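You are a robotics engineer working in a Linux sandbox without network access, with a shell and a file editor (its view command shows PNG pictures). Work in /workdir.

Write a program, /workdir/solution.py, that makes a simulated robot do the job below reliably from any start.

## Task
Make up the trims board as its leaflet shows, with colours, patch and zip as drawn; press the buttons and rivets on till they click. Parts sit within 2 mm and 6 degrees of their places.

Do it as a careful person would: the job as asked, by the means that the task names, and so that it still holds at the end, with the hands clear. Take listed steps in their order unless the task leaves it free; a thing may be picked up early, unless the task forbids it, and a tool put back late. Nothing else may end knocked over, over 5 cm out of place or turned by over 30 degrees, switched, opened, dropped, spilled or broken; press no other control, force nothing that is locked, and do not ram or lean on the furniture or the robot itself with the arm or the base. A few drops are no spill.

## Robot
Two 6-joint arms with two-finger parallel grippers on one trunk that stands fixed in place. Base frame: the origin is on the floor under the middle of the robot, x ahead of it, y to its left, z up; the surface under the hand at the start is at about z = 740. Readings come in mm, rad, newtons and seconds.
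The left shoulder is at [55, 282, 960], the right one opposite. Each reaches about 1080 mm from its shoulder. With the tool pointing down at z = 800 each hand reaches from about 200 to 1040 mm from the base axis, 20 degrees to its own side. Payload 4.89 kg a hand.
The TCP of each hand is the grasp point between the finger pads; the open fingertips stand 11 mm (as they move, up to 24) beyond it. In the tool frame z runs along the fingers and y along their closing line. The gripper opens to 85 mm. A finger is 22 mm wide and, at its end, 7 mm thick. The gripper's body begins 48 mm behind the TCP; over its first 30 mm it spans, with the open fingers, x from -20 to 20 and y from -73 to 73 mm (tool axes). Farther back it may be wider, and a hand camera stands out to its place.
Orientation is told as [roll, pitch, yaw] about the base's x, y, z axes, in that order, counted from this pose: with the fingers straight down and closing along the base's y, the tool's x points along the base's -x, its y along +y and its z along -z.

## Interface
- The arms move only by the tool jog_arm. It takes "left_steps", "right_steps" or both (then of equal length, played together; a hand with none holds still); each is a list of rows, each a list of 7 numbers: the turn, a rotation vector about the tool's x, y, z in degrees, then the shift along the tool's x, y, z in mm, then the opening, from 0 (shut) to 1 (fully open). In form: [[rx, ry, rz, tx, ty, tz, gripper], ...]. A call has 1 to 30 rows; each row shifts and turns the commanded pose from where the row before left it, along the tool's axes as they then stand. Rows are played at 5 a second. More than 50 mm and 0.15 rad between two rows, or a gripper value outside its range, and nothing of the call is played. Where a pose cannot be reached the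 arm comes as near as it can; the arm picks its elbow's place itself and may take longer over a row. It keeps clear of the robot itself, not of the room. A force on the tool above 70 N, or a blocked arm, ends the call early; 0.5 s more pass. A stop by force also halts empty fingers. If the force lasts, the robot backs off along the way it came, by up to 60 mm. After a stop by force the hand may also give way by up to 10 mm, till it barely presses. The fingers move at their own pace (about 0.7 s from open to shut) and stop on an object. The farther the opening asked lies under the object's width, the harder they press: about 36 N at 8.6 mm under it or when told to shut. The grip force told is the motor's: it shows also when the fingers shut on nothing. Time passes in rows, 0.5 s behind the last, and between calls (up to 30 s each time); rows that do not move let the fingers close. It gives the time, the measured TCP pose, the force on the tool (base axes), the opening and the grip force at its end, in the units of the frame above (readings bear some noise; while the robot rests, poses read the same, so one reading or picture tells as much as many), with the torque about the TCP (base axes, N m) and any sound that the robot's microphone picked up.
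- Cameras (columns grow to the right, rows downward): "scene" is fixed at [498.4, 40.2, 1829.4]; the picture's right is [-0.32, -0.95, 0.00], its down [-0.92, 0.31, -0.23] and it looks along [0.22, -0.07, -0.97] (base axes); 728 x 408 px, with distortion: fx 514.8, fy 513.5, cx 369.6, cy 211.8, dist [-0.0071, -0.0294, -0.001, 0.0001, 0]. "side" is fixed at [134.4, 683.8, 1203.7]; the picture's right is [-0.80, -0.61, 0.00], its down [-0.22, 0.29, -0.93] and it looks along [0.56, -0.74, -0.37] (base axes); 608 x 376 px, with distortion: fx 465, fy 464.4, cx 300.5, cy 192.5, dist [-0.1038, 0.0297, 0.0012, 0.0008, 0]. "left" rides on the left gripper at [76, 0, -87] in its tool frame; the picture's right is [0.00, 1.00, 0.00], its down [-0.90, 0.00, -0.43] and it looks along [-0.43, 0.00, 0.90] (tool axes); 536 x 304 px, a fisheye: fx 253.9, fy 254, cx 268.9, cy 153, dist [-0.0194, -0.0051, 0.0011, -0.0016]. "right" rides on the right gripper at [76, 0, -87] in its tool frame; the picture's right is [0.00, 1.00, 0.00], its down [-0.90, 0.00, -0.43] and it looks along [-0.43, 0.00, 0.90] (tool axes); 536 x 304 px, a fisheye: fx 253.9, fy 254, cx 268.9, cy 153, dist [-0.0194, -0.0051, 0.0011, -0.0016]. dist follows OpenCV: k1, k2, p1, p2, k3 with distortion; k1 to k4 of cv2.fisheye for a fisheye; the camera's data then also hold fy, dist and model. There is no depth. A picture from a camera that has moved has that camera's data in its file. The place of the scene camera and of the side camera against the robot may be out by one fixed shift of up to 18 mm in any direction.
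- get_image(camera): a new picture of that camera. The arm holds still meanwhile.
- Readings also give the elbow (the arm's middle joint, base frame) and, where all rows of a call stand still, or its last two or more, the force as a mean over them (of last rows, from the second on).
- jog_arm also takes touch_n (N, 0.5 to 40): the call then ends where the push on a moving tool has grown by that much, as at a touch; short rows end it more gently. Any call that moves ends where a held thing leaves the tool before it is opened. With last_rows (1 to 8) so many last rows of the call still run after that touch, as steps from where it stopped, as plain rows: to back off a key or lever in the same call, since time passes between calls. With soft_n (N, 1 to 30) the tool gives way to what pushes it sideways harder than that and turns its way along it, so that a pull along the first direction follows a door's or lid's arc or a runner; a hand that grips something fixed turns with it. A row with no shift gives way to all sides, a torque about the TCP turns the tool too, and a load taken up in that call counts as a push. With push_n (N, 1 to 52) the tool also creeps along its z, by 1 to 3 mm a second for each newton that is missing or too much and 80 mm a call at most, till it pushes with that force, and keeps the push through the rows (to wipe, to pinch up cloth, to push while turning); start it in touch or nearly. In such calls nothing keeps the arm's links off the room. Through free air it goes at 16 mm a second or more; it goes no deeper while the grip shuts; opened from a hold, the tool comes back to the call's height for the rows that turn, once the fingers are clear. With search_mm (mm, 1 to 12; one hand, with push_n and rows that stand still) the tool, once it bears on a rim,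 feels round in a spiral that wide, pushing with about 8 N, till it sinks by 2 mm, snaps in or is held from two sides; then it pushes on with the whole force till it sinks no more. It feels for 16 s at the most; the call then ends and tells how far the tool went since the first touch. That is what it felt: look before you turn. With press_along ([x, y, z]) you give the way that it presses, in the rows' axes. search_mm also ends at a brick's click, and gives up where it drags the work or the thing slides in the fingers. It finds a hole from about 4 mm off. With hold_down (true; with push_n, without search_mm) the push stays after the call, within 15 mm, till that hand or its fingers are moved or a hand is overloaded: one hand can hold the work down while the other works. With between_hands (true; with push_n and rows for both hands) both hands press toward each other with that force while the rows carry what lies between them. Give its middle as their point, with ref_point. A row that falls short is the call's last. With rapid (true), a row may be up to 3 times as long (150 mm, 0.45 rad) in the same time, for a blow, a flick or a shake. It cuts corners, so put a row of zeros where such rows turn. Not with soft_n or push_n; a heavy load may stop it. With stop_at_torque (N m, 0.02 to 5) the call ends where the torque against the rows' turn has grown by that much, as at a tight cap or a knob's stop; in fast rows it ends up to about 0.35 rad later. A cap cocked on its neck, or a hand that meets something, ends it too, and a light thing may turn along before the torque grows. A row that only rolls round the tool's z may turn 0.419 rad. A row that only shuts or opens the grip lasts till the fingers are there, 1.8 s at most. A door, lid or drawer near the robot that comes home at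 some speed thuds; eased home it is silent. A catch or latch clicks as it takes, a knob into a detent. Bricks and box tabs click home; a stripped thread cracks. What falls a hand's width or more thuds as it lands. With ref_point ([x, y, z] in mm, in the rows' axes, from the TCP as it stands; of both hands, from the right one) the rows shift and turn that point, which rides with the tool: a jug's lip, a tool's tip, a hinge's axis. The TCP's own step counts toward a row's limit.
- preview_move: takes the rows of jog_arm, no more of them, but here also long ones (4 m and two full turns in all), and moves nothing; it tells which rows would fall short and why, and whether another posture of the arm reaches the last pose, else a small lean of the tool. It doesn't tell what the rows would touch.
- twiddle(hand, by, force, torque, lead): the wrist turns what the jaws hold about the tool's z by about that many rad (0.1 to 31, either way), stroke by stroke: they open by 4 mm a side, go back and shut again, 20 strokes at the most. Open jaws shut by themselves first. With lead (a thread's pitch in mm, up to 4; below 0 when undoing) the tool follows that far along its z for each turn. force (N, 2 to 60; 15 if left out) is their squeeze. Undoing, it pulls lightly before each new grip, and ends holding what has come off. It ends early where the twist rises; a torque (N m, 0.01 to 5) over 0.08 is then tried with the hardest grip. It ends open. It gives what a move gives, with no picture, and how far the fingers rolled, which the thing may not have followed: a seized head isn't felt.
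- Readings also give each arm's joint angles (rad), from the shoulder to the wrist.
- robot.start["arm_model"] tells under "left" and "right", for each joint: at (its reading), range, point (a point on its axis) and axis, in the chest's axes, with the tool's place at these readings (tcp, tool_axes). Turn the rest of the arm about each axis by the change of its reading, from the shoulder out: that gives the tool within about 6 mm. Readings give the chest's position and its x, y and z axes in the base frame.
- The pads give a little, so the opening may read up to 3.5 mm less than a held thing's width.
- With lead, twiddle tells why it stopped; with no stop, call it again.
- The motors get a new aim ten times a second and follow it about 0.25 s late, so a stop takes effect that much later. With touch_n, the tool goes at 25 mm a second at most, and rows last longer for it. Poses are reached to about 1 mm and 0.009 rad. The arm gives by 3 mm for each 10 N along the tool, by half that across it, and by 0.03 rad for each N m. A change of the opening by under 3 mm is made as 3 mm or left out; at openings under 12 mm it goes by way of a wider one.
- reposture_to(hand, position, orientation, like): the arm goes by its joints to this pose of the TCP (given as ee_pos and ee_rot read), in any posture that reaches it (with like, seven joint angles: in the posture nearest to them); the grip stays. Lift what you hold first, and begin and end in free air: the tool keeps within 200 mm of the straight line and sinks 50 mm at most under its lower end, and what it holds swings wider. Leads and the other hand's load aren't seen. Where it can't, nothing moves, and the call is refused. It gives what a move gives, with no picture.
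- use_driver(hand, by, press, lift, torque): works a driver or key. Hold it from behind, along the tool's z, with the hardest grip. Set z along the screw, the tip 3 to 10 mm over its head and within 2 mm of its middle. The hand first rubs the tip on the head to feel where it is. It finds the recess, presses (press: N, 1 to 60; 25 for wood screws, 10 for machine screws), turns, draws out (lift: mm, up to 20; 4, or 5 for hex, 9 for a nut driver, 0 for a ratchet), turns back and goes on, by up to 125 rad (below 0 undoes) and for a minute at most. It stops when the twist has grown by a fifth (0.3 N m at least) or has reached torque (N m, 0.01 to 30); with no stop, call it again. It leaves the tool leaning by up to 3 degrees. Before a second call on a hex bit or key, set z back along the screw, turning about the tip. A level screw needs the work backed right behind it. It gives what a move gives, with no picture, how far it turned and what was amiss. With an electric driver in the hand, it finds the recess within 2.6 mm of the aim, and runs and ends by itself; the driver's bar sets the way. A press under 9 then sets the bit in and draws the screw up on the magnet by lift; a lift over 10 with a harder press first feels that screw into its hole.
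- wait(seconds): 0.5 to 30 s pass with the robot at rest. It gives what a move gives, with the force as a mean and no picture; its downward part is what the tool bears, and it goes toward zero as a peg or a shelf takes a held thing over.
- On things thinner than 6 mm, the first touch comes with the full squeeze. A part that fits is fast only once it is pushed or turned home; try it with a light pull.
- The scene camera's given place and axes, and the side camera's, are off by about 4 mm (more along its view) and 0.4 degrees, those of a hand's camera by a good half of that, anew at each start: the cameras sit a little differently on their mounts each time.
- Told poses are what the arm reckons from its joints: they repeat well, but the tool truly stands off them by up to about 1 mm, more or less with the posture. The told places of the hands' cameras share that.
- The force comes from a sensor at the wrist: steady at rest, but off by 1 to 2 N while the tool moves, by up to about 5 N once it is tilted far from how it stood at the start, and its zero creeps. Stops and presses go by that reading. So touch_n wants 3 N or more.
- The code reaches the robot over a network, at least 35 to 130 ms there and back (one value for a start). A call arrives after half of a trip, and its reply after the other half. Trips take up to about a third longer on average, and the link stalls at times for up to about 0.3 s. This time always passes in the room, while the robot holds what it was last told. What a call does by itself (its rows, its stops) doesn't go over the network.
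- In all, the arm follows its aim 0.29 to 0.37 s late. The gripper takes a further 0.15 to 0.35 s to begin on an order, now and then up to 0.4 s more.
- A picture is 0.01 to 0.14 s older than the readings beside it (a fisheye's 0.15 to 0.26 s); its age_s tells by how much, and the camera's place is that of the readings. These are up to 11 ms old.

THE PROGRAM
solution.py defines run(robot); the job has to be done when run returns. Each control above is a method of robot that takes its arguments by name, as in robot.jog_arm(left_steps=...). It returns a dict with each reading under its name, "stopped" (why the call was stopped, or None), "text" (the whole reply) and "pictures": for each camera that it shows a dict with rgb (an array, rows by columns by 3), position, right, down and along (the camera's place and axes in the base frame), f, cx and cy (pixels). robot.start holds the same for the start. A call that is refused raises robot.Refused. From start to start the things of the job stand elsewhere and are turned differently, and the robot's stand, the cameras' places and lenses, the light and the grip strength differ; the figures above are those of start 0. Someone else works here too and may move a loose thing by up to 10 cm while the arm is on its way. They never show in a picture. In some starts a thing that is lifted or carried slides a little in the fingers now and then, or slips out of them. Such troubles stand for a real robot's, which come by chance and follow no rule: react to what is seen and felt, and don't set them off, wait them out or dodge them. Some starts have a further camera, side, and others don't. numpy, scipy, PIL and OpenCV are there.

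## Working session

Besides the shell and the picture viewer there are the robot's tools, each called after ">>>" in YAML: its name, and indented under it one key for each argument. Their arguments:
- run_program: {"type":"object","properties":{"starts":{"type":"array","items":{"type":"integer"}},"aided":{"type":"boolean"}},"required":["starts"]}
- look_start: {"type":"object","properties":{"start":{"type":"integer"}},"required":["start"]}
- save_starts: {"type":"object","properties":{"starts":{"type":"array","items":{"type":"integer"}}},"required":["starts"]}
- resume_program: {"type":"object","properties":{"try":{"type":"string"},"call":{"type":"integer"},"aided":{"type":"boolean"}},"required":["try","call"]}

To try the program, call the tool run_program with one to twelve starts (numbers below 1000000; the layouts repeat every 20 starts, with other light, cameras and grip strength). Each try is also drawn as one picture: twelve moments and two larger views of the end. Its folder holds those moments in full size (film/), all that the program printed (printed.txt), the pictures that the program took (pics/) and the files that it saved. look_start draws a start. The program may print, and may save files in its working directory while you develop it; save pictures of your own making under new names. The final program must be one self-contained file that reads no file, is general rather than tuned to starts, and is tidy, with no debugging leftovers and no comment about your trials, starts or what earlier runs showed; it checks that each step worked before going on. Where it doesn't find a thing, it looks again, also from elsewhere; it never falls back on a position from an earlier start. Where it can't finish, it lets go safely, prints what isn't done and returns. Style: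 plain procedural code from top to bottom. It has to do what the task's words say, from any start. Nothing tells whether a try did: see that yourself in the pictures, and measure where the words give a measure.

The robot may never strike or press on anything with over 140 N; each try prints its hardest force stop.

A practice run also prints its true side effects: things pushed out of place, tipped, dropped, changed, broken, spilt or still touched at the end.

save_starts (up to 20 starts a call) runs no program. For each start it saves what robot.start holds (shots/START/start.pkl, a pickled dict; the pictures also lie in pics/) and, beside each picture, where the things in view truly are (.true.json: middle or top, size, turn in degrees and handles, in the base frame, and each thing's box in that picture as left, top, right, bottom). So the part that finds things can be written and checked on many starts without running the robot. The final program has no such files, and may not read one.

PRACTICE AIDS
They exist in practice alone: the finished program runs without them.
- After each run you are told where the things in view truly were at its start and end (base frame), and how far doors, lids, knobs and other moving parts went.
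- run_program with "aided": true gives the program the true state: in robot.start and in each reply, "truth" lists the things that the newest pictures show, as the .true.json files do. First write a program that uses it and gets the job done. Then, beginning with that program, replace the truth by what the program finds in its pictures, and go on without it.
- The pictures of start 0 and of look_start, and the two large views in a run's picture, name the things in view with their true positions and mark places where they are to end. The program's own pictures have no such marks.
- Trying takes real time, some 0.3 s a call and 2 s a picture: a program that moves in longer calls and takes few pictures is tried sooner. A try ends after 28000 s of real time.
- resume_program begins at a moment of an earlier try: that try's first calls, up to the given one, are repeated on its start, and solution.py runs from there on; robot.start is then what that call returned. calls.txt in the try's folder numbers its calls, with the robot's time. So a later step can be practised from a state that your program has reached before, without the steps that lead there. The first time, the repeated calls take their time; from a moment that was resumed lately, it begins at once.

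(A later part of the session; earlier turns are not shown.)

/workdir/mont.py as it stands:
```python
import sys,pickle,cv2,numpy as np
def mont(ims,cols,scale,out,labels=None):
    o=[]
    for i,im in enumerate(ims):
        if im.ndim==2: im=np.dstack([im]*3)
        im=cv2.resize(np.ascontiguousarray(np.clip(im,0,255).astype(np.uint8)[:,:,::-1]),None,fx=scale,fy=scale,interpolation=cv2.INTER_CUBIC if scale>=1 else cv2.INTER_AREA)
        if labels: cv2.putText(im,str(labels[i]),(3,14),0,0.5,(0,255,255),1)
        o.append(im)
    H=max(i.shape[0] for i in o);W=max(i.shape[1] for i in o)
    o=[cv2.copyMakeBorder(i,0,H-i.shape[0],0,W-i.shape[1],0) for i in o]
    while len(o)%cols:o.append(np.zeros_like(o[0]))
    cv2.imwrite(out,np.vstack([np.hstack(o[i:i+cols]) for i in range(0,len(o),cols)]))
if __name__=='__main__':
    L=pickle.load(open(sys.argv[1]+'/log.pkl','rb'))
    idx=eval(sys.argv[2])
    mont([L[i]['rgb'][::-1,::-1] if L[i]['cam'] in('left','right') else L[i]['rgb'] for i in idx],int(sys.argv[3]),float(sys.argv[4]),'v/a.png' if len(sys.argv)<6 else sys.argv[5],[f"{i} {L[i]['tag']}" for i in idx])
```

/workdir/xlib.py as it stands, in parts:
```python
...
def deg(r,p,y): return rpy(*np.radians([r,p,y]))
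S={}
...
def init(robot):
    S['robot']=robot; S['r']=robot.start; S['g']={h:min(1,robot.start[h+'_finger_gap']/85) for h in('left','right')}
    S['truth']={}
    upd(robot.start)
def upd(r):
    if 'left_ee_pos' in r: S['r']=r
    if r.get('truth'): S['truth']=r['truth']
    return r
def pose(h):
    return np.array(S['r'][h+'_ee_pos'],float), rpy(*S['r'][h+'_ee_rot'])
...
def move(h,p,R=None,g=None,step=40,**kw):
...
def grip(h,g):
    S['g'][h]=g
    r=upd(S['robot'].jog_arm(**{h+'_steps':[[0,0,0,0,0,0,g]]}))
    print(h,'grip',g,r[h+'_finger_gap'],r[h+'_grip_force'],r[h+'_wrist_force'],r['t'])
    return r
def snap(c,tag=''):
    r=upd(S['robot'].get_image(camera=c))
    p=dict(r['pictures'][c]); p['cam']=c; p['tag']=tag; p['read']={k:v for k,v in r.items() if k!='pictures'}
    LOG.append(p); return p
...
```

View /workdir/v/a.png

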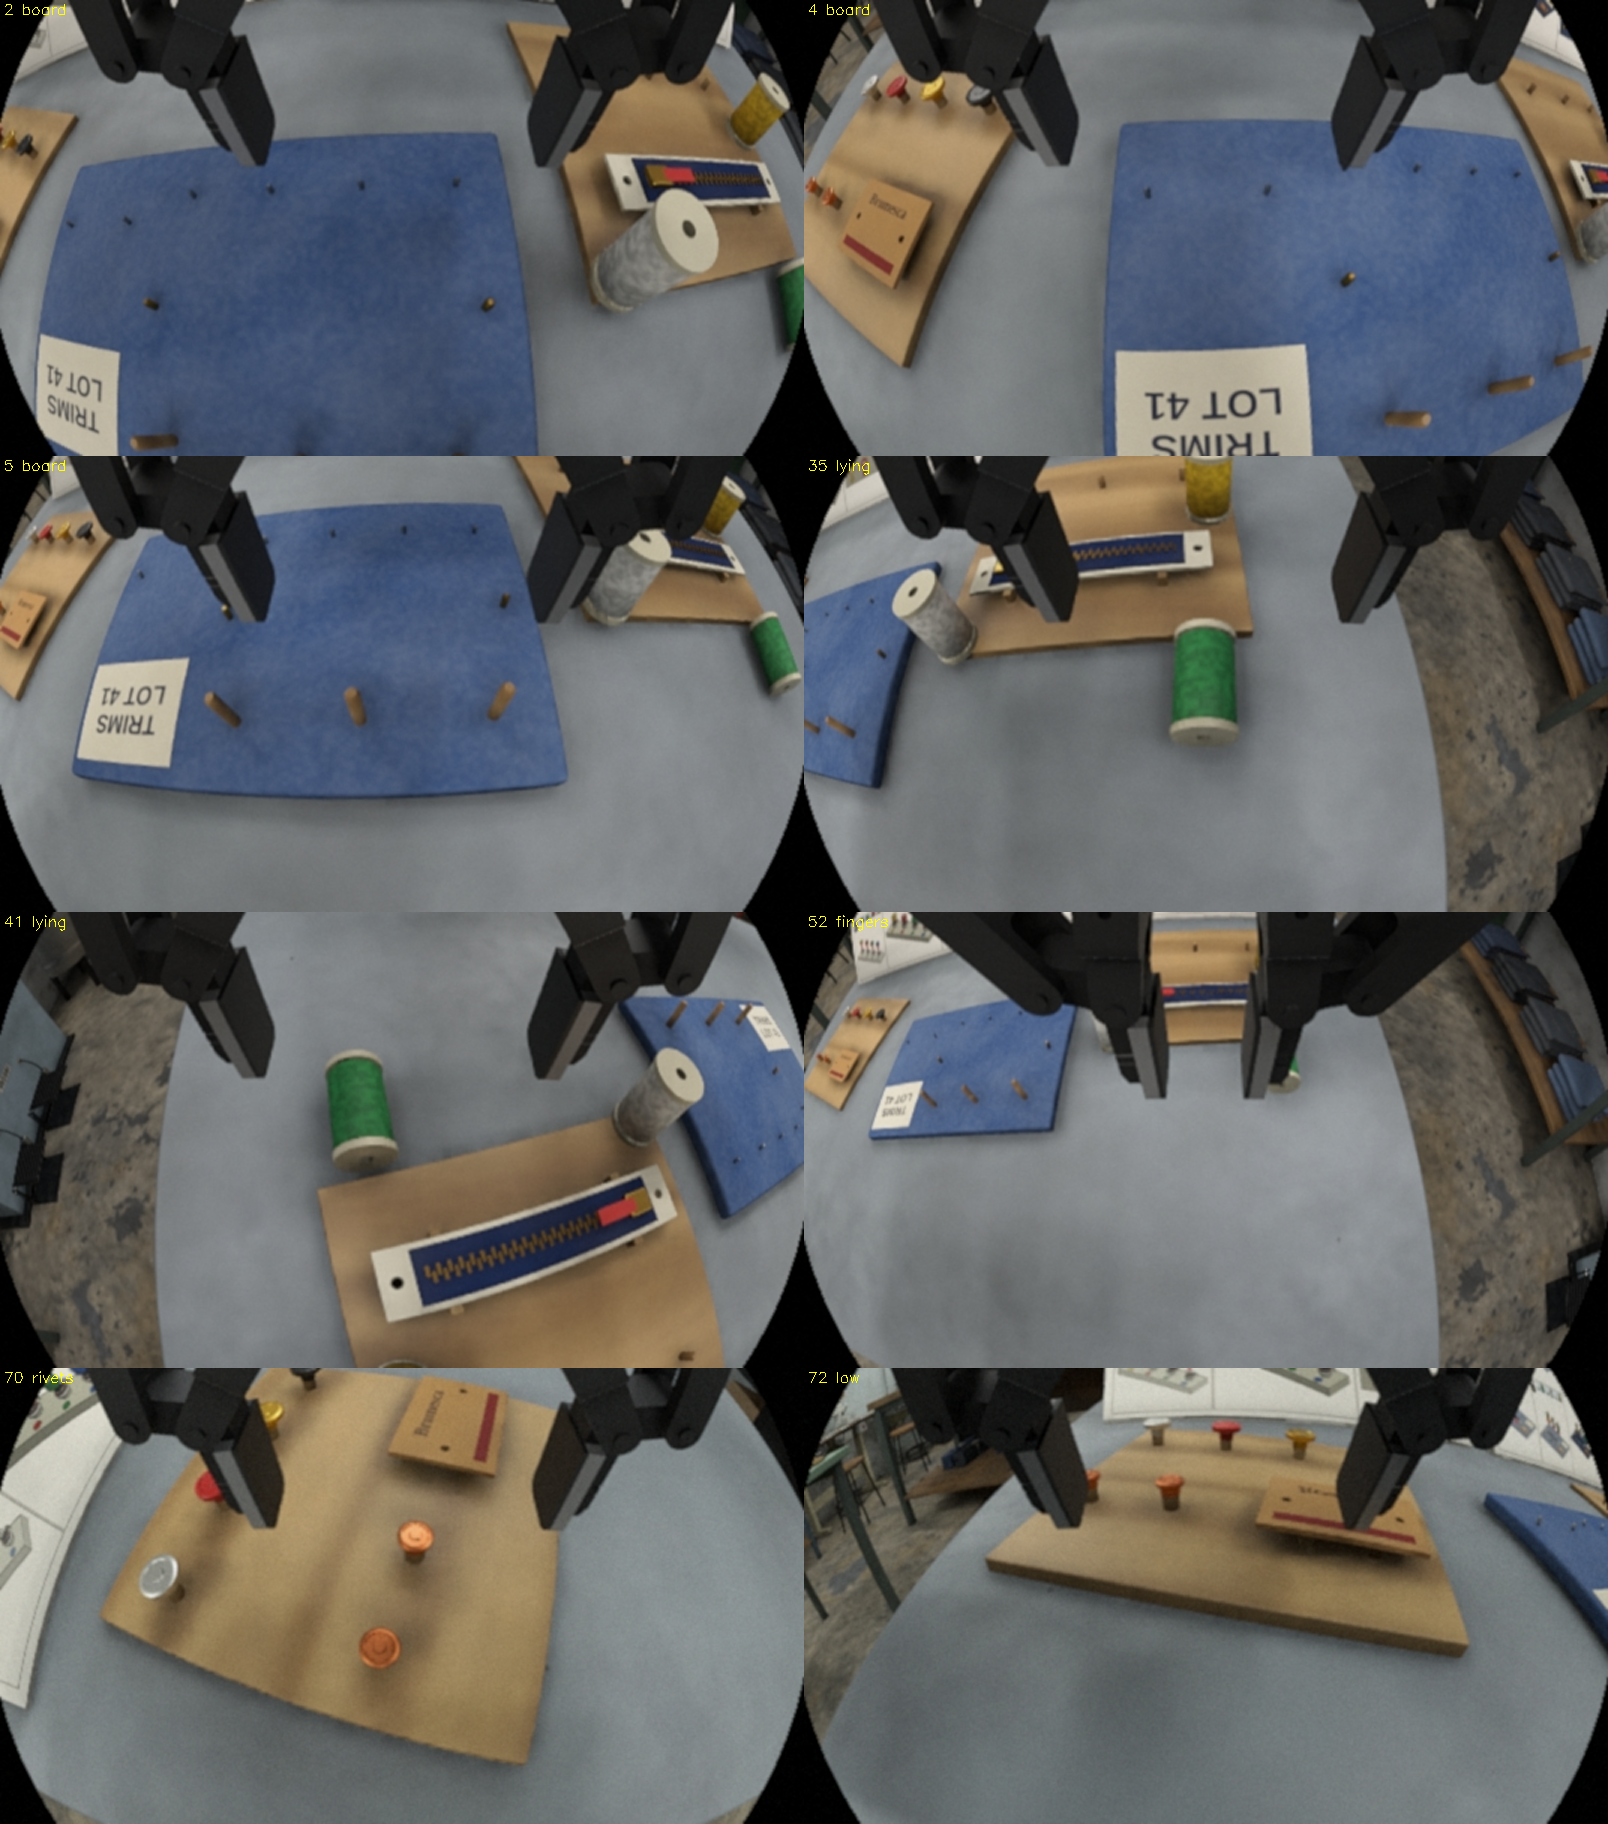

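```bash
cd /workdir; cat > vis.py <<'E'
import pickle,re,json,numpy as np,cv2
from scipy.spatial.transform import Rotation as Rot
from scipy.optimize import least_squares
from scipy.ndimage import map_coordinates
from mont import mont
np.set_printoptions(suppress=True,linewidth=200,precision=3)
R0=np.diag([-1.,1.,-1.])
def rpy(r,p,y): return Rot.from_euler('xyz',[r,p,y]).as_matrix()@R0
def load(run):
    L=pickle.load(open(f'/workdir/runs/{run}/log.pkl','rb'))
    for p in L:
        p['C']=np.array([p['right'],p['down'],p['along']]).T
        u,_,vt=np.linalg.svd(p['C']);p['C']=u@vt
        h=p['cam']
        if h in('left','right'):
            g=lambda k:json.loads(re.search(h+'_'+k+r': (.*)',p['read']['text']).group(1))
            p['t']=np.array(g('ee_pos'));p['R']=rpy(*g('ee_rot'));p['gap']=g('finger_gap');p['q']=g('joint angles')
    return L
def projc(p,X):
    r=np.hypot(X[...,0],X[...,1])+1e-9; th=np.arctan2(r,X[...,2]); k=p['dist']; t2=th*th
    d=th*(1+t2*(k[0]+t2*(k[1]+t2*(k[2]+t2*k[3]))))/r
    return np.stack([p['cx']+p['f']*d*X[...,0],p['cy']+p['fy']*d*X[...,1]],-1)
def proj(p,P,m=np.zeros(6)):
    C=p['C']@Rot.from_rotvec(m[3:]).as_matrix(); o=p['position']+p['C']@m[:3]
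    return projc(p,(P-o)@C)
def Rz(a): return np.array([[np.cos(a),-np.sin(a),0],[np.sin(a),np.cos(a),0],[0,0,1]])
def ortho(p,c,yaw,w,h,res,m=np.zeros(6)):
    xs=np.arange(-w/2,w/2+1e-6,res);ys=np.arange(h/2,-h/2-1e-6,-res)
    X,Y=np.meshgrid(xs,ys);P=np.stack([X,Y,0*X],-1)@Rz(yaw).T+c
    uv=proj(p,P,m).astype(np.float32)
    return cv2.remap(p['rgb'],uv[...,0],uv[...,1],cv2.INTER_CUBIC)
E
python3 -c "
from vis import *
L=load('003_start0')
print(L[0]['read'].keys())
for p in L[::9]:
    print(p['cam'],np.round(p['R'].T@(p['position']-p['t']),2),np.round((p['R'].T@p['C']).T.ravel(),4))
ims=[ortho(L[i],np.array([654,-29,752.]),np.radians(92),280,200,0.4) for i in (1,7,13,20)]
for im in ims:
    im[::50,::5]=255;im[::5,::50]=255
mont(ims,2,1,'v/a.png')
"
```

```text
Traceback (most recent call last):
  File "<string>", line 3, in <module>
    L=load('003_start0')
  File "/workdir/vis.py", line 17, in load
    p['t']=np.array(g('ee_pos'));p['R']=rpy(*g('ee_rot'));p['gap']=g('finger_gap');p['q']=g('joint angles')
                    ~^^^^^^^^^^
  File "/workdir/vis.py", line 16, in <lambda>
    g=lambda k:json.loads(re.search(h+'_'+k+r': (.*)',p['read']['text']).group(1))
                          ^^^^^^^^^^^^^^^^^^^^^^^^^^^^^^^^^^^^^^^^^^^^^^^^^^^^
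AttributeError: 'NoneType' object has no attribute 'group'
```

View /workdir/v/a.png

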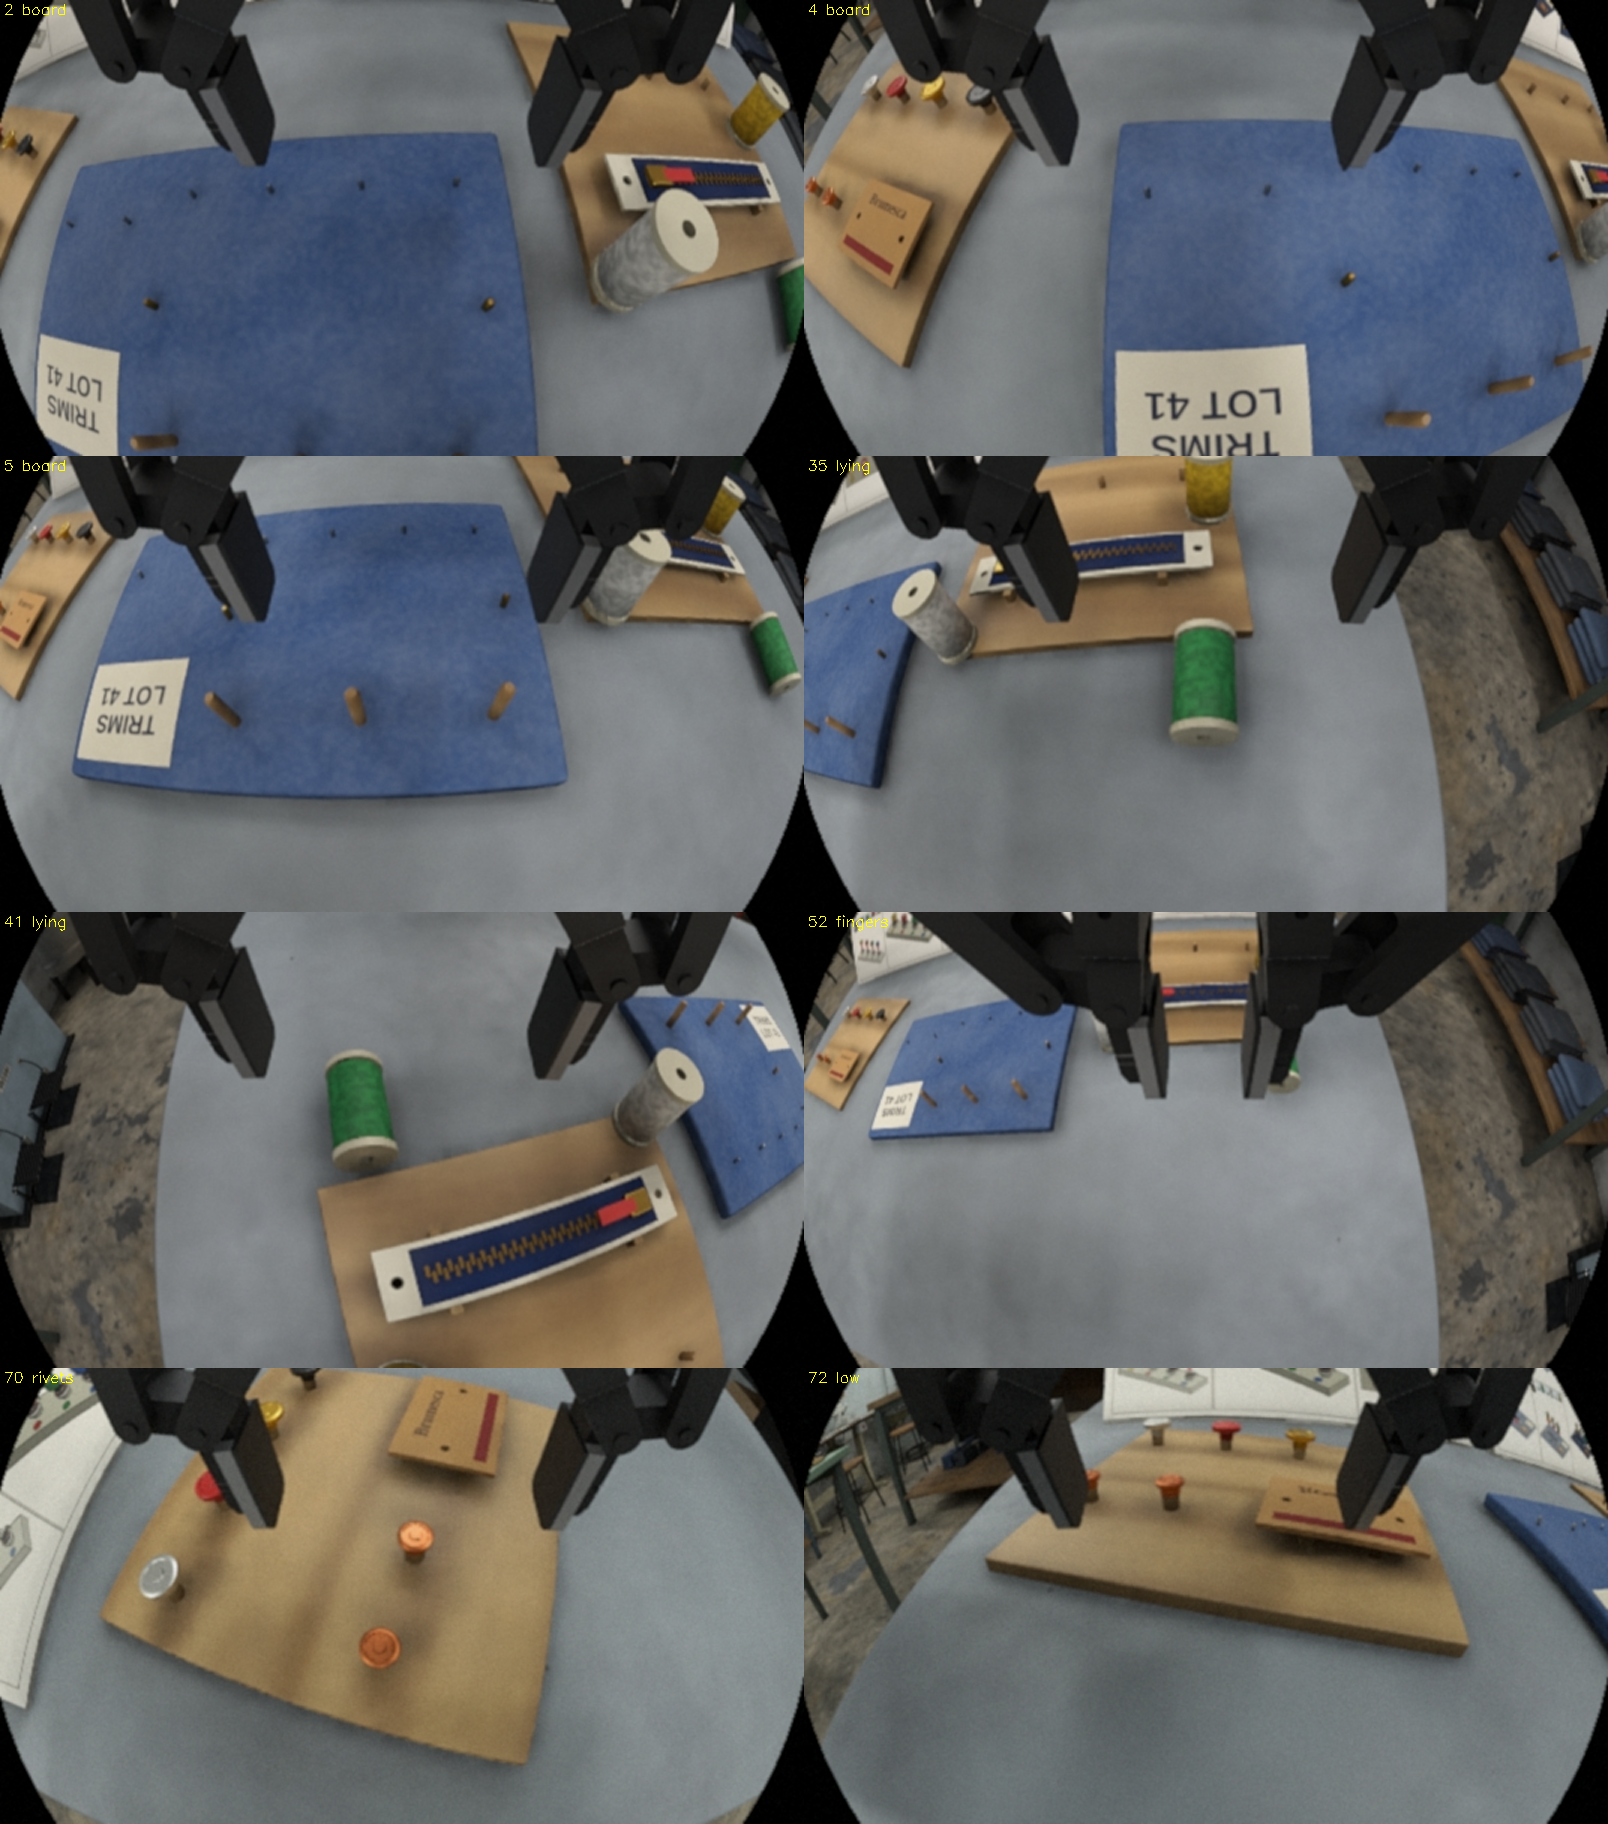

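```bash
cd /workdir; python3 - <<'E'
import re
s=open('vis.py').read()
s=s.replace("""        if h in('left','right'):
            g=lambda k:json.loads(re.search(h+'_'+k+r': (.*)',p['read']['text']).group(1))
""","""        if h+'_ee_pos' in p['read']:
            g=lambda k:p['read'][h+'_'+k]
""")
open('vis.py','w').write(s)
s=open('xlib.py').read()
s=s.replace("for k,v in r.items() if k!='pictures'}","for k,v in S['r'].items() if k!='pictures'}")
open('xlib.py','w').write(s)
E
rm v/a.png; python3 -c "
from vis import *
for s in (0,1,2,3):
  d=pickle.load(open(f'shots/{s}/start.pkl','rb'))
  for h in ('left','right'):
    p=d['pictures'][h];R=rpy(*d[h+'_ee_rot']);C=np.array([p['right'],p['down'],p['along']]).T
    print(s,h,np.round(R.T@(p['position']-d[h+'_ee_pos']),2),np.round((R.T@C).T.ravel(),4),p['f'],p['fy'],p['cx'],p['cy'],p['dist'],d[h+'_ee_pos'],d[h+'_ee_rot'])
L=load('003_start0')
print(L[0]['read'])
ims=[ortho(L[i],np.array([654,-29,752.]),np.radians(92),280,200,0.4) for i in (1,7,13,20)]
for im in ims:
    im[::50,::5]=255;im[::5,::50]=255
mont(ims,2,1,'v/a.png')
"
```

```text
0 left [ 75.7   -1.17 -85.4 ] [ 0.     1.    -0.001 -0.903 -0.    -0.43  -0.43   0.001  0.903] 253.9 254.0 268.9 153.0 [-0.019 -0.005  0.001 -0.002] [559.5, 268.3, 1029.7] [-0.002, 0.0, 0.0]
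0 right [ 74.5   0.2 -88.3] [-0.001  1.     0.    -0.903 -0.001 -0.43  -0.43  -0.     0.903] 253.9 254.0 268.9 153.0 [-0.019 -0.005  0.001 -0.002] [500.2, -253.0, 1052.1] [0.0, 0.0, 0.0]
1 left [ 75.6  -1.  -85.6] [ 0.001  1.     0.001 -0.903  0.001 -0.43  -0.43  -0.001  0.903] 253.9 254.0 268.9 153.0 [-0.019 -0.005  0.001 -0.002] [670.2, 262.0, 1013.5] [0.0, 0.0, 0.0]
1 right [ 74.7   0.2 -88.4] [ 0.001  1.     0.001 -0.903  0.001 -0.43  -0.43  -0.     0.903] 253.9 254.0 268.9 153.0 [-0.019 -0.005  0.001 -0.002] [577.8, -374.8, 992.6] [0.0, 0.0, 0.0]
2 left [ 75.57  -1.24 -85.45] [-0.001  1.    -0.001 -0.903 -0.001 -0.429 -0.429  0.001  0.903] 253.9 254.0 268.9 153.0 [-0.019 -0.005  0.001 -0.002] [595.3, 449.4, 1023.2] [-0.001, 0.002, -0.002]
2 right [ 74.6    0.28 -88.4 ] [-0.001  1.     0.001 -0.904 -0.001 -0.428 -0.428 -0.001  0.904] 253.9 254.0 268.9 153.0 [-0.019 -0.005  0.001 -0.002] [537.7, -157.7, 1046.2] [0.002, 0.0, 0.0]
3 left [ 75.9   -0.98 -85.3 ] [-0.001  1.    -0.    -0.902 -0.001 -0.432 -0.432 -0.     0.902] 253.9 254.0 268.9 153.0 [-0.019 -0.005  0.001 -0.002] [528.4, 186.4, 1029.1] [0.002, 0.0, -0.002]
3 right [ 74.6    0.45 -88.5 ] [-0.001  1.    -0.001 -0.902 -0.001 -0.431 -0.431  0.     0.902] 253.9 254.0 268.9 153.0 [-0.019 -0.005  0.001 -0.002] [617.2, -336.0, 1053.2] [0.0, 0.0, -0.002]
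{'stopped': None, 'text': 'taken', 'taken': ''}
```

View /workdir/v/a.png

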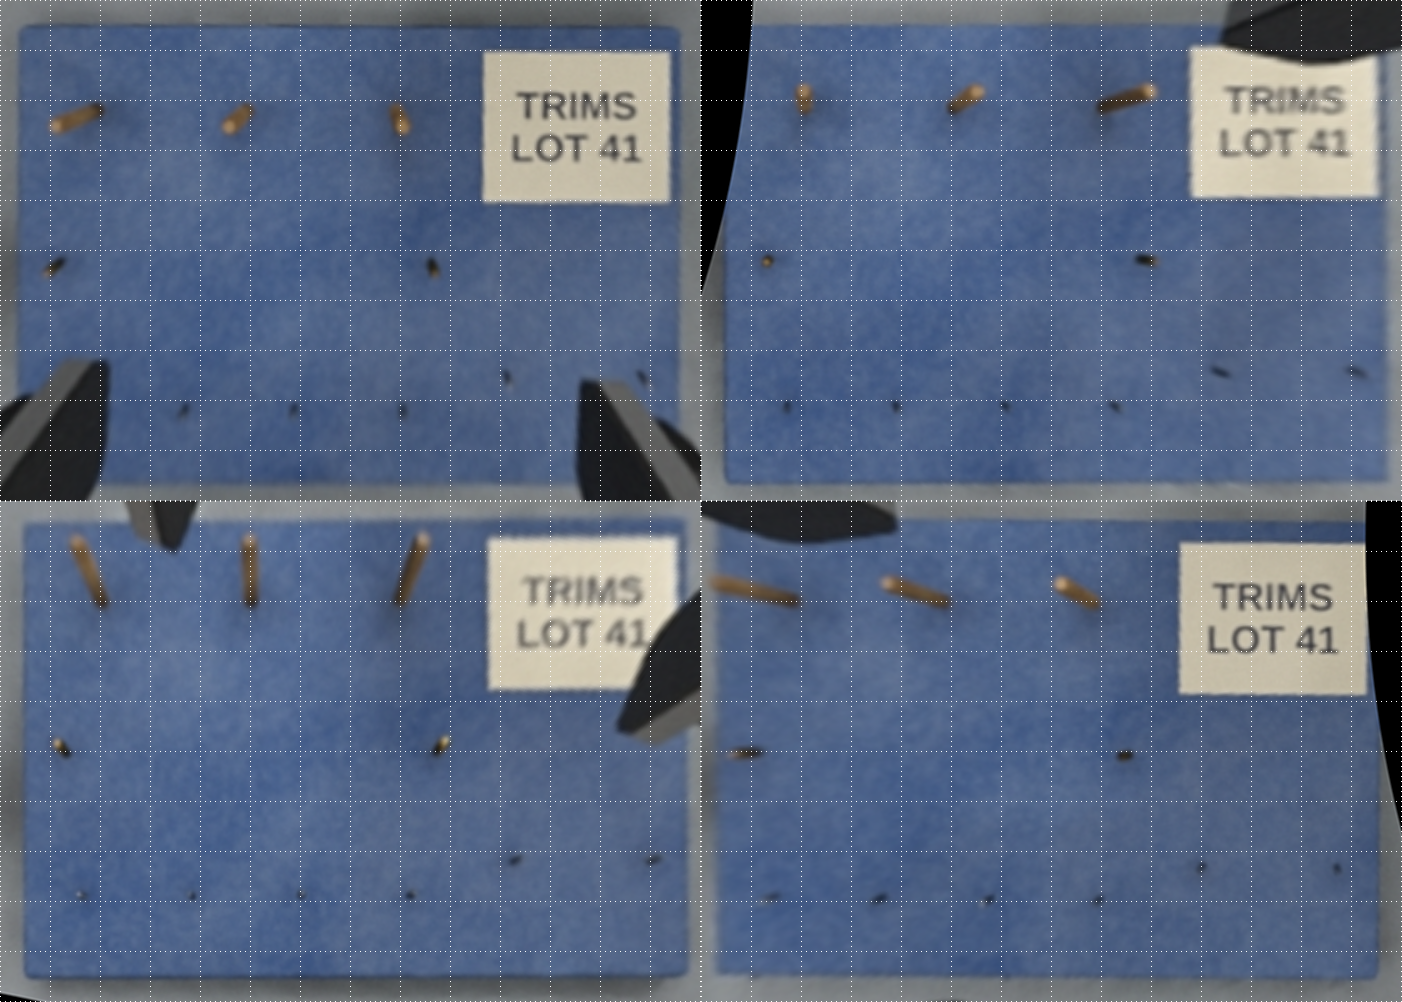

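```bash
cd /workdir; cat > x1.py <<'E'
def run(robot):
    init(robot)
    h='left'
    T=np.array([520,200,800.]); RT=deg(0,0,20)
    move(h,T,RT)
    def show(tag):
        p,R=pose(h); r=S['r']; print(tag,np.round(RT.T@(p-T),2),np.round(np.degrees(Rot.from_matrix(RT.T@R).as_rotvec()),2),r[h+'_wrist_force'],r[h+'_finger_gap'],r['t'],r['stopped'])
    def jog(rows,**k): return upd(robot.jog_arm(left_steps=[list(map(float,x))+[S['g'][h]] for x in rows],**k))
    show('arrive')
    for i in range(2): jog([[0]*6]); show('zero')
    upd(robot.wait(seconds=1)); show('wait')
    for i in range(5): jog([[0,0,0,.2,0,0]]); show('+.2x')
    for i in range(5): jog([[0,0,0,0,.2,0]]); show('+.2y')
    for i in range(5): jog([[0,0,0,0,-.2,0]]); show('-.2y')
    for i in range(4): jog([[0,0,.15,0,0,0]]); show('+.15rz')
    for i in range(6): jog([[0,0,-.15,0,0,0]]); show('-.15rz')
    for k in range(3):
        move(h,T+np.random.uniform(-50,50,3)+[0,0,60],deg(0,0,50*k)); move(h,T,RT); show('far')
        for i in range(4): move(h,T,RT); show('  fix')
    for g in (1,.7,.55,.4,.25,.15,0):
        grip(h,g); move(h,[520,200,772],RT)
        jog([[0,0,0,0,0,1]]*25,touch_n=3); show(f'touch {g}')
        upd(robot.wait(seconds=0.5)); show('wait')
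        jog([[0,0,0,0,0,1]]*2+[[0]*6]*3); show('push')
        jog([[0,0,0,0,0,1]]*2+[[0]*6]*3); show('push')
        move(h,T,RT); show('up')
    print(S['r']['text'])
E
cat xlib.py x1.py > solution.py
```

```text
(no output)
```

>>> run_program:
  starts: [0]

```text
start 0: the program ran to its end; ended at 128 s after 96 calls; force stops 0; side effects: none; picture: runs/004_start0/film.png
truly, at the start (base frame, mm): trims board middle [654.0, -29.0, 761.0], turned 92.0 degrees; sample spool middle [778.0, -370.0, 775.0], turned 149.0 degrees; sample spool middle [671.0, -209.0, 775.0], turned 98.0 degrees; sample spool middle [639.0, -368.0, 755.0], turned 90.0 degrees; waist patch middle [676.0, 242.0, 758.0], turned -106.0 degrees; zip card middle [723.0, -291.0, 761.0], turned -86.0 degrees; tack button middle [774.0, 240.0, 761.0], turned -106.0 degrees; tack button middle [801.0, 337.0, 761.0], turned -106.0 degrees; tack button middle [761.0, 192.0, 761.0], turned -106.0 degrees; tack button middle [788.0, 288.0, 761.0], turned -106.0 degrees; patch rivet middle [710.0, 362.0, 759.0], turned -106.0 degrees; patch rivet middle [698.0, 319.0, 759.0], turned -106.0 degrees; button board middle [728.0, 279.0, 749.0], turned -106.0 degrees; spool board middle [768.0, -288.0, 750.0], turned -86.0 degrees
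truly, at the end (base frame, mm): trims board middle [654.0, -29.0, 761.0], turned 92.0 degrees; sample spool middle [778.0, -370.0, 775.0], turned 149.0 degrees; sample spool middle [671.0, -209.0, 775.0], turned 98.0 degrees; sample spool middle [639.0, -368.0, 755.0], turned 90.0 degrees; waist patch middle [676.0, 242.0, 758.0], turned -106.0 degrees; zip card middle [723.0, -291.0, 761.0], turned -86.0 degrees; tack button middle [774.0, 240.0, 761.0], turned -106.0 degrees; tack button middle [801.0, 337.0, 761.0], turned -106.0 degrees; tack button middle [761.0, 192.0, 761.0], turned -106.0 degrees; tack button middle [788.0, 288.0, 761.0], turned -106.0 degrees; patch rivet middle [710.0, 362.0, 759.0], turned -106.0 degrees; patch rivet middle [698.0, 319.0, 759.0], turned -106.0 degrees; button board middle [728.0, 279.0, 749.0], turned -106.0 degrees; spool board middle [768.0, -288.0, 750.0], turned -86.0 degrees
1 -0.28] [0.3, -0.3, 0.6] 20.7 102.0 stopped in row 10 (left hand): the force on the tool changed by as much as was asked; the commanded pose now lies on the row's line, as far along as the tool got
wait [-0.76  0.04 36.  ] [-0.34 -0.11 -0.28] [-0.2, 0.1, 0.3] 20.7 103.0 None
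push [-8.50e-01  1.00e-02  3.61e+01] [-0.23 -0.11 -0.28] [-1.2, 0.7, 5.3] 20.7 104.7 None
push [-0.85 -0.31 36.2 ] [-0.11  0.   -0.28] [-2.2, 0.1, 10.6] 21.1 106.4 None
up [0.54 1.15 4.4 ] [-0.11 -0.11  0.18] [-0.2, -0.2, -0.3] 20.7 107.3 None
left grip 0.15 12.9 0.2 [-0.3, -0.4, 0.0] 108.6
touch 0.15 [ 0.51 -0.24 36.  ] [-0.11  0.   -0.28] [-0.1, 0.0, 1.0] 12.9 112.3 stopped in row 11 (left hand): the force on the tool changed by as much as was asked; the commanded pose now lies on the row's line, as far along as the tool got
wait [ 0.51 -0.24 36.  ] [-0.11 -0.11 -0.28] [-0.2, -0.2, 0.1] 12.9 113.4 None
push [ 0.55 -0.33 36.  ] [ 0.    0.   -0.28] [-1.4, 0.0, 5.1] 12.9 115.1 None
push [ 0.45 -0.37 36.1 ] [ 0.    0.   -0.28] [-2.6, 0.3, 10.9] 12.9 116.8 None
up [-0.02  0.63  4.5 ] [0.   0.   0.23] [0.1, -0.2, -0.4] 12.9 117.7 None
left grip 0 0.0 29.0 [-0.1, -0.2, -0.5] 119.0
touch 0 [-3.00e-02 -2.20e-01  3.64e+01] [-0.11  0.11 -0.11] [0.4, -0.3, 0.3] 0.0 122.8 stopped in row 11 (left hand): the force on the tool changed by as much as was asked; the commanded pose now lies on the row's line, as far along as the tool got
wait [-3.00e-02 -2.20e-01  3.64e+01] [-0.11  0.11 -0.11] [0.2, -0.3, 0.5] 0.0 123.9 None
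push [-3.00e-02 -2.20e-01  3.64e+01] [-0.11  0.   -0.11] [-1.3, 0.1, 5.5] 0.0 125.6 None
push [-3.00e-02 -2.20e-01  3.64e+01] [-0.11  0.   -0.11] [-2.6, 0.4, 10.5] 0.0 127.3 None
up [0.09 0.03 4.  ] [-0.11  0.   -0.11] [0.2, 0.2, -0.1] 0.0 128.2 None
t: 128.2
left_ee_pos: [519.9, 200.0, 796.0]
left_ee_rot: [0.002, 0.0, 0.351]
left_wrist_force: [0.2, 0.2, -0.1]
left_moment: [0.0, 0.01, 0.04]
left_finger_gap: 0.0
left_grip_force: 29.0
left_joint angles: [0.182, 0.386, 0.0, 2.121, 2.506, 1.571, 0.532]
left_elbow: [216.0, 384.0, 1353.9]
right_ee_pos: [500.2, -253.1, 1052.1]
right_ee_rot: [0.0, 0.0, 0.0]
right_wrist_force: [-0.4, -0.1, 0.3]
right_moment: [0.01, -0.05, 0.0]
right_finger_gap: 85.1
right_grip_force: 0.0
right_joint angles: [0.073, -0.072, 0.0, 1.873, 1.801, 1.571, 0.073]
right_elbow: [29.0, -414.9, 1384.0]
left joints allow a turn about the tool's z of: [3.491, -2.443]
chest position: [0.1, 0.1, 959.9]
chest axes: [[1.0, 0.0, 0.0001], [0.0, 1.0, 0.0], [-0.0001, 0.0, 1.0]]
```

```bash
cd /workdir; head -62 runs/004_start0/printed.txt | cut -c1-95; sed -i '2a np.set_printoptions(suppress=True,precision=2,linewidth=200)' xlib.py
```

```text
arrive [-0.26  0.12  0.2 ] [-0.11 -0.    0.06] [0.2, 0.0, 0.1] 85.1 2.1 None
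zero [-0.29  0.21  0.  ] [-0.11 -0.    0.06] [-0.1, 0.2, -0.3] 85.1 3.0 None
zero [-0.29  0.21 -0.1 ] [-0.11 -0.    0.06] [-0.1, 0.2, -0.1] 85.1 3.9 None
wait [-0.29  0.21  0.  ] [-0.11 -0.    0.06] [-0.2, -0.4, -0.2] 85.1 5.5 None
+.2x [-0.29  0.21 -0.1 ] [-0.11 -0.    0.06] [-0.4, -0.5, -0.1] 85.1 6.4 None
+.2x [-0.29  0.21  0.  ] [-0.11 -0.    0.06] [-0.1, 0.0, 0.2] 85.1 7.3 None
+.2x [-0.29  0.21  0.  ] [-0.11 -0.    0.06] [0.0, -0.3, -0.2] 85.1 8.2 None
+.2x [ 1.2  -0.09  0.  ] [-0.11 -0.    0.18] [0.3, 0.1, -0.1] 85.1 9.1 None
+.2x [1.04 0.06 0.2 ] [-0.11 -0.    0.06] [0.2, -0.3, 0.1] 85.1 10.0 None
+.2y [1.04 0.06 0.1 ] [-0.11 -0.    0.06] [0.1, -0.1, 0.0] 85.1 10.9 None
+.2y [1.04 0.06 0.1 ] [-0.11 -0.    0.06] [-0.2, 0.0, 0.3] 85.1 11.8 None
+.2y [1.04 0.06 0.1 ] [-0.11 -0.    0.06] [0.3, 0.0, -0.1] 85.1 12.7 None
+.2y [1.03 1.55 0.  ] [0.   0.   0.06] [-0.1, 0.0, 0.1] 85.1 13.6 None
+.2y [1.04 1.23 0.1 ] [-0.11 -0.    0.06] [0.2, 0.1, -0.4] 85.1 14.6 None
-.2y [1.04 1.23 0.1 ] [-0.11 -0.    0.06] [0.4, 0.1, -0.6] 85.1 15.5 None
-.2y [1.04 1.23 0.1 ] [-0.11 -0.    0.06] [0.4, 0.2, -0.1] 85.1 16.5 None
-.2y [1.04 1.23 0.1 ] [-0.11 -0.    0.06] [0.0, 0.1, 0.2] 85.1 17.4 None
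-.2y [ 1.2  -0.09 -0.1 ] [-0.11 -0.    0.18] [-0.1, 0.3, -0.3] 85.1 18.3 None
-.2y [ 1.2   0.22 -0.2 ] [-0.11 -0.    0.06] [0.0, 0.1, -0.5] 85.1 19.2 None
+.15rz [ 1.2   0.22 -0.2 ] [-0.11 -0.    0.06] [0.0, 0.1, 0.0] 85.1 20.1 None
+.15rz [ 1.2   0.22 -0.2 ] [-0.11 -0.    0.06] [0.0, 0.1, -0.5] 85.1 21.1 None
+.15rz [ 1.2   0.22 -0.2 ] [-0.11 -0.    0.06] [-0.1, 0.1, -0.2] 85.1 22.0 None
+.15rz [ 1.2   0.22 -0.2 ] [-0.11 -0.    0.58] [-0.1, -0.1, 0.0] 85.1 22.9 None
-.15rz [ 1.2   0.22 -0.2 ] [-0.11 -0.    0.58] [0.3, 0.4, 0.1] 85.1 23.8 None
-.15rz [ 1.2   0.22 -0.2 ] [-0.11 -0.    0.12] [0.0, 0.3, -0.1] 85.1 24.7 None
-.15rz [ 1.2   0.22 -0.2 ] [-0.11 -0.    0.12] [0.1, 0.3, -0.1] 85.1 25.6 None
-.15rz [ 1.2   0.22 -0.2 ] [-0.11 -0.    0.12] [0.2, 0.2, -0.1] 85.1 26.5 None
-.15rz [ 1.2   0.22 -0.2 ] [ 0.   0.  -0.4] [-0.1, 0.1, -0.4] 85.1 27.4 None
-.15rz [ 1.2   0.22 -0.2 ] [ 0.   0.  -0.4] [0.1, 0.3, -0.4] 85.1 28.3 None
far [-0.95 -0.03 -0.4 ] [-0.4  -0.    0.06] [0.2, 0.0, -0.1] 85.1 30.9 None
  fix [ 0.2   0.61 -0.2 ] [-0.29 -0.11  0.06] [0.3, 0.3, 0.2] 85.1 31.9 None
  fix [ 0.27 -0.75  0.4 ] [ 0.4  -0.11  0.12] [-0.5, 0.0, 0.5] 85.1 32.8 None
  fix [-0.42  0.27  0.2 ] [ 0.12  0.23 -0.4 ] [0.0, -0.2, 0.1] 85.1 33.7 None
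  fix [-0.48  0.15 -0.8 ] [-0.29 -0.11  0.12] [-0.3, -0.2, -0.4] 85.1 34.6 None
far [-0.63 -0.02 -0.1 ] [-0.23  0.23  0.23] [-0.2, 0.3, 0.0] 85.1 38.0 None
  fix [ 0.39  0.68 -0.2 ] [ 0.23 -0.17  0.18] [-0.2, 0.3, -0.1] 85.1 38.9 None
  fix [-0.41 -0.04 -0.1 ] [ 0.17 -0.17 -0.28] [0.2, -0.4, -0.3] 85.1 39.8 None
  fix [ 0.12 -0.91 -0.3 ] [-0.11  0.17  0.18] [0.2, 0.0, -0.3] 85.1 40.7 None
  fix [ 0.2   0.61 -0.3 ] [-0.11  0.17  0.18] [0.5, 0.3, -0.3] 85.1 41.6 None
far [-0.15 -0.16  0.2 ] [0.4  0.06 0.  ] [-0.3, 0.0, -0.1] 85.1 47.5 None
  fix [-0.21 -0.29  0.1 ] [-0.4   0.11 -0.11] [0.1, 0.1, -0.1] 85.1 48.4 None
  fix [-0.12 -0.26  0.1 ] [ 0.   -0.29  0.  ] [-0.3, 0.0, -0.2] 85.1 49.3 None
  fix [0.78 0.5  0.  ] [0.4 0.  0. ] [-0.1, 0.0, 0.2] 85.1 50.2 None
  fix [-0.15 -0.16 -0.1 ] [-0.4   0.11 -0.11] [-0.1, -0.4, 0.2] 85.1 51.1 None
left grip 1 85.1 0.1 [0.1, -0.2, 0.0] 52.0
touch 1 [-0.4  -0.36 49.4 ] [0.11 0.23 0.29] [0.2, -0.1, 0.6] 85.1 58.2 stopped in row 24 (left
wait [-0.4  -0.36 49.3 ] [0.11 0.23 0.29] [0.4, -0.1, 0.2] 85.1 59.3 None
push [-0.37 -0.45 49.4 ] [0.11 0.11 0.29] [-1.4, -0.2, 5.3] 85.1 61.0 None
push [-0.37 -0.45 49.5 ] [-0.    0.11  0.29] [-3.2, 0.4, 10.5] 85.5 62.7 None
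up [0.59 0.43 4.1 ] [ 0.11  0.11 -0.11] [0.3, 0.5, -0.4] 85.1 63.8 None
left grip 0.7 59.2 0.1 [0.2, 0.0, -0.6] 65.1
touch 0.7 [-3.20e-01 -1.00e-02  4.09e+01] [-0.17 -0.17  0.  ] [-0.2, 0.1, 0.0] 59.2 69.8 stoppe
wait [-3.20e-01 -1.00e-02  4.08e+01] [-0.17 -0.29  0.  ] [-0.2, 0.1, 0.3] 59.2 70.8 None
push [-0.38 -0.14 41.1 ] [ 0.   -0.17  0.  ] [-1.0, 0.1, 4.6] 59.6 72.5 None
push [-0.37 -0.45 41.3 ] [-0.11 -0.06  0.  ] [-1.8, 0.2, 10.2] 60.3 74.2 None
up [-0.09  0.82  3.9 ] [-0.11 -0.17  0.  ] [0.0, -0.3, -0.4] 59.2 75.4 None
left grip 0.55 47.4 0.0 [0.1, -0.3, -0.8] 76.7
touch 0.55 [-0.83  0.23 38.8 ] [-0.11 -0.06  0.  ] [-0.3, -0.2, 0.6] 47.4 80.7 stopped in row 1
wait [-0.83  0.23 38.8 ] [-0.11 -0.06  0.  ] [-0.6, 0.0, 0.0] 47.4 81.7 None
push [-0.92  0.2  38.9 ] [ 0.    0.   -0.05] [-1.6, 0.7, 4.9] 47.7 83.5 None
push [-0.85 -0.31 39.  ] [0.11 0.   0.06] [-1.3, -0.4, 10.1] 47.4 85.8 None
up [-0.03  0.09  3.8 ] [0.11 0.   0.06] [-0.5, -0.3, -0.4] 46.6 86.7 None
```

```bash
cd /workdir; grep -A1 "^touch" runs/004_start0/printed.txt | grep wait | cut -c1-90; python3 -c "
from vis import *
ims=[]
for s in range(20):
    d=pickle.load(open(f'shots/{s}/start.pkl','rb'))
    ims.append(d['pictures']['left' if s%2 else 'right']['rgb'][::-1,::-1][:200,40:-40])
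mont(ims,4,0.85,'v/a.png',list(range(20)))"
```

```text
wait [-0.4  -0.36 49.3 ] [0.11 0.23 0.29] [0.4, -0.1, 0.2] 85.1 59.3 None
wait [-3.20e-01 -1.00e-02  4.08e+01] [-0.17 -0.29  0.  ] [-0.2, 0.1, 0.3] 59.2 70.8 None
wait [-0.83  0.23 38.8 ] [-0.11 -0.06  0.  ] [-0.6, 0.0, 0.0] 47.4 81.7 None
wait [-0.17  0.47 37.2 ] [0.11 0.   0.06] [0.1, -0.4, 0.3] 34.0 92.8 None
wait [-0.76  0.04 36.  ] [-0.34 -0.11 -0.28] [-0.2, 0.1, 0.3] 20.7 103.0 None
wait [ 0.51 -0.24 36.  ] [-0.11 -0.11 -0.28] [-0.2, -0.2, 0.1] 12.9 113.4 None
wait [-3.00e-02 -2.20e-01  3.64e+01] [-0.11  0.11 -0.11] [0.2, -0.3, 0.5] 0.0 123.9 None
```

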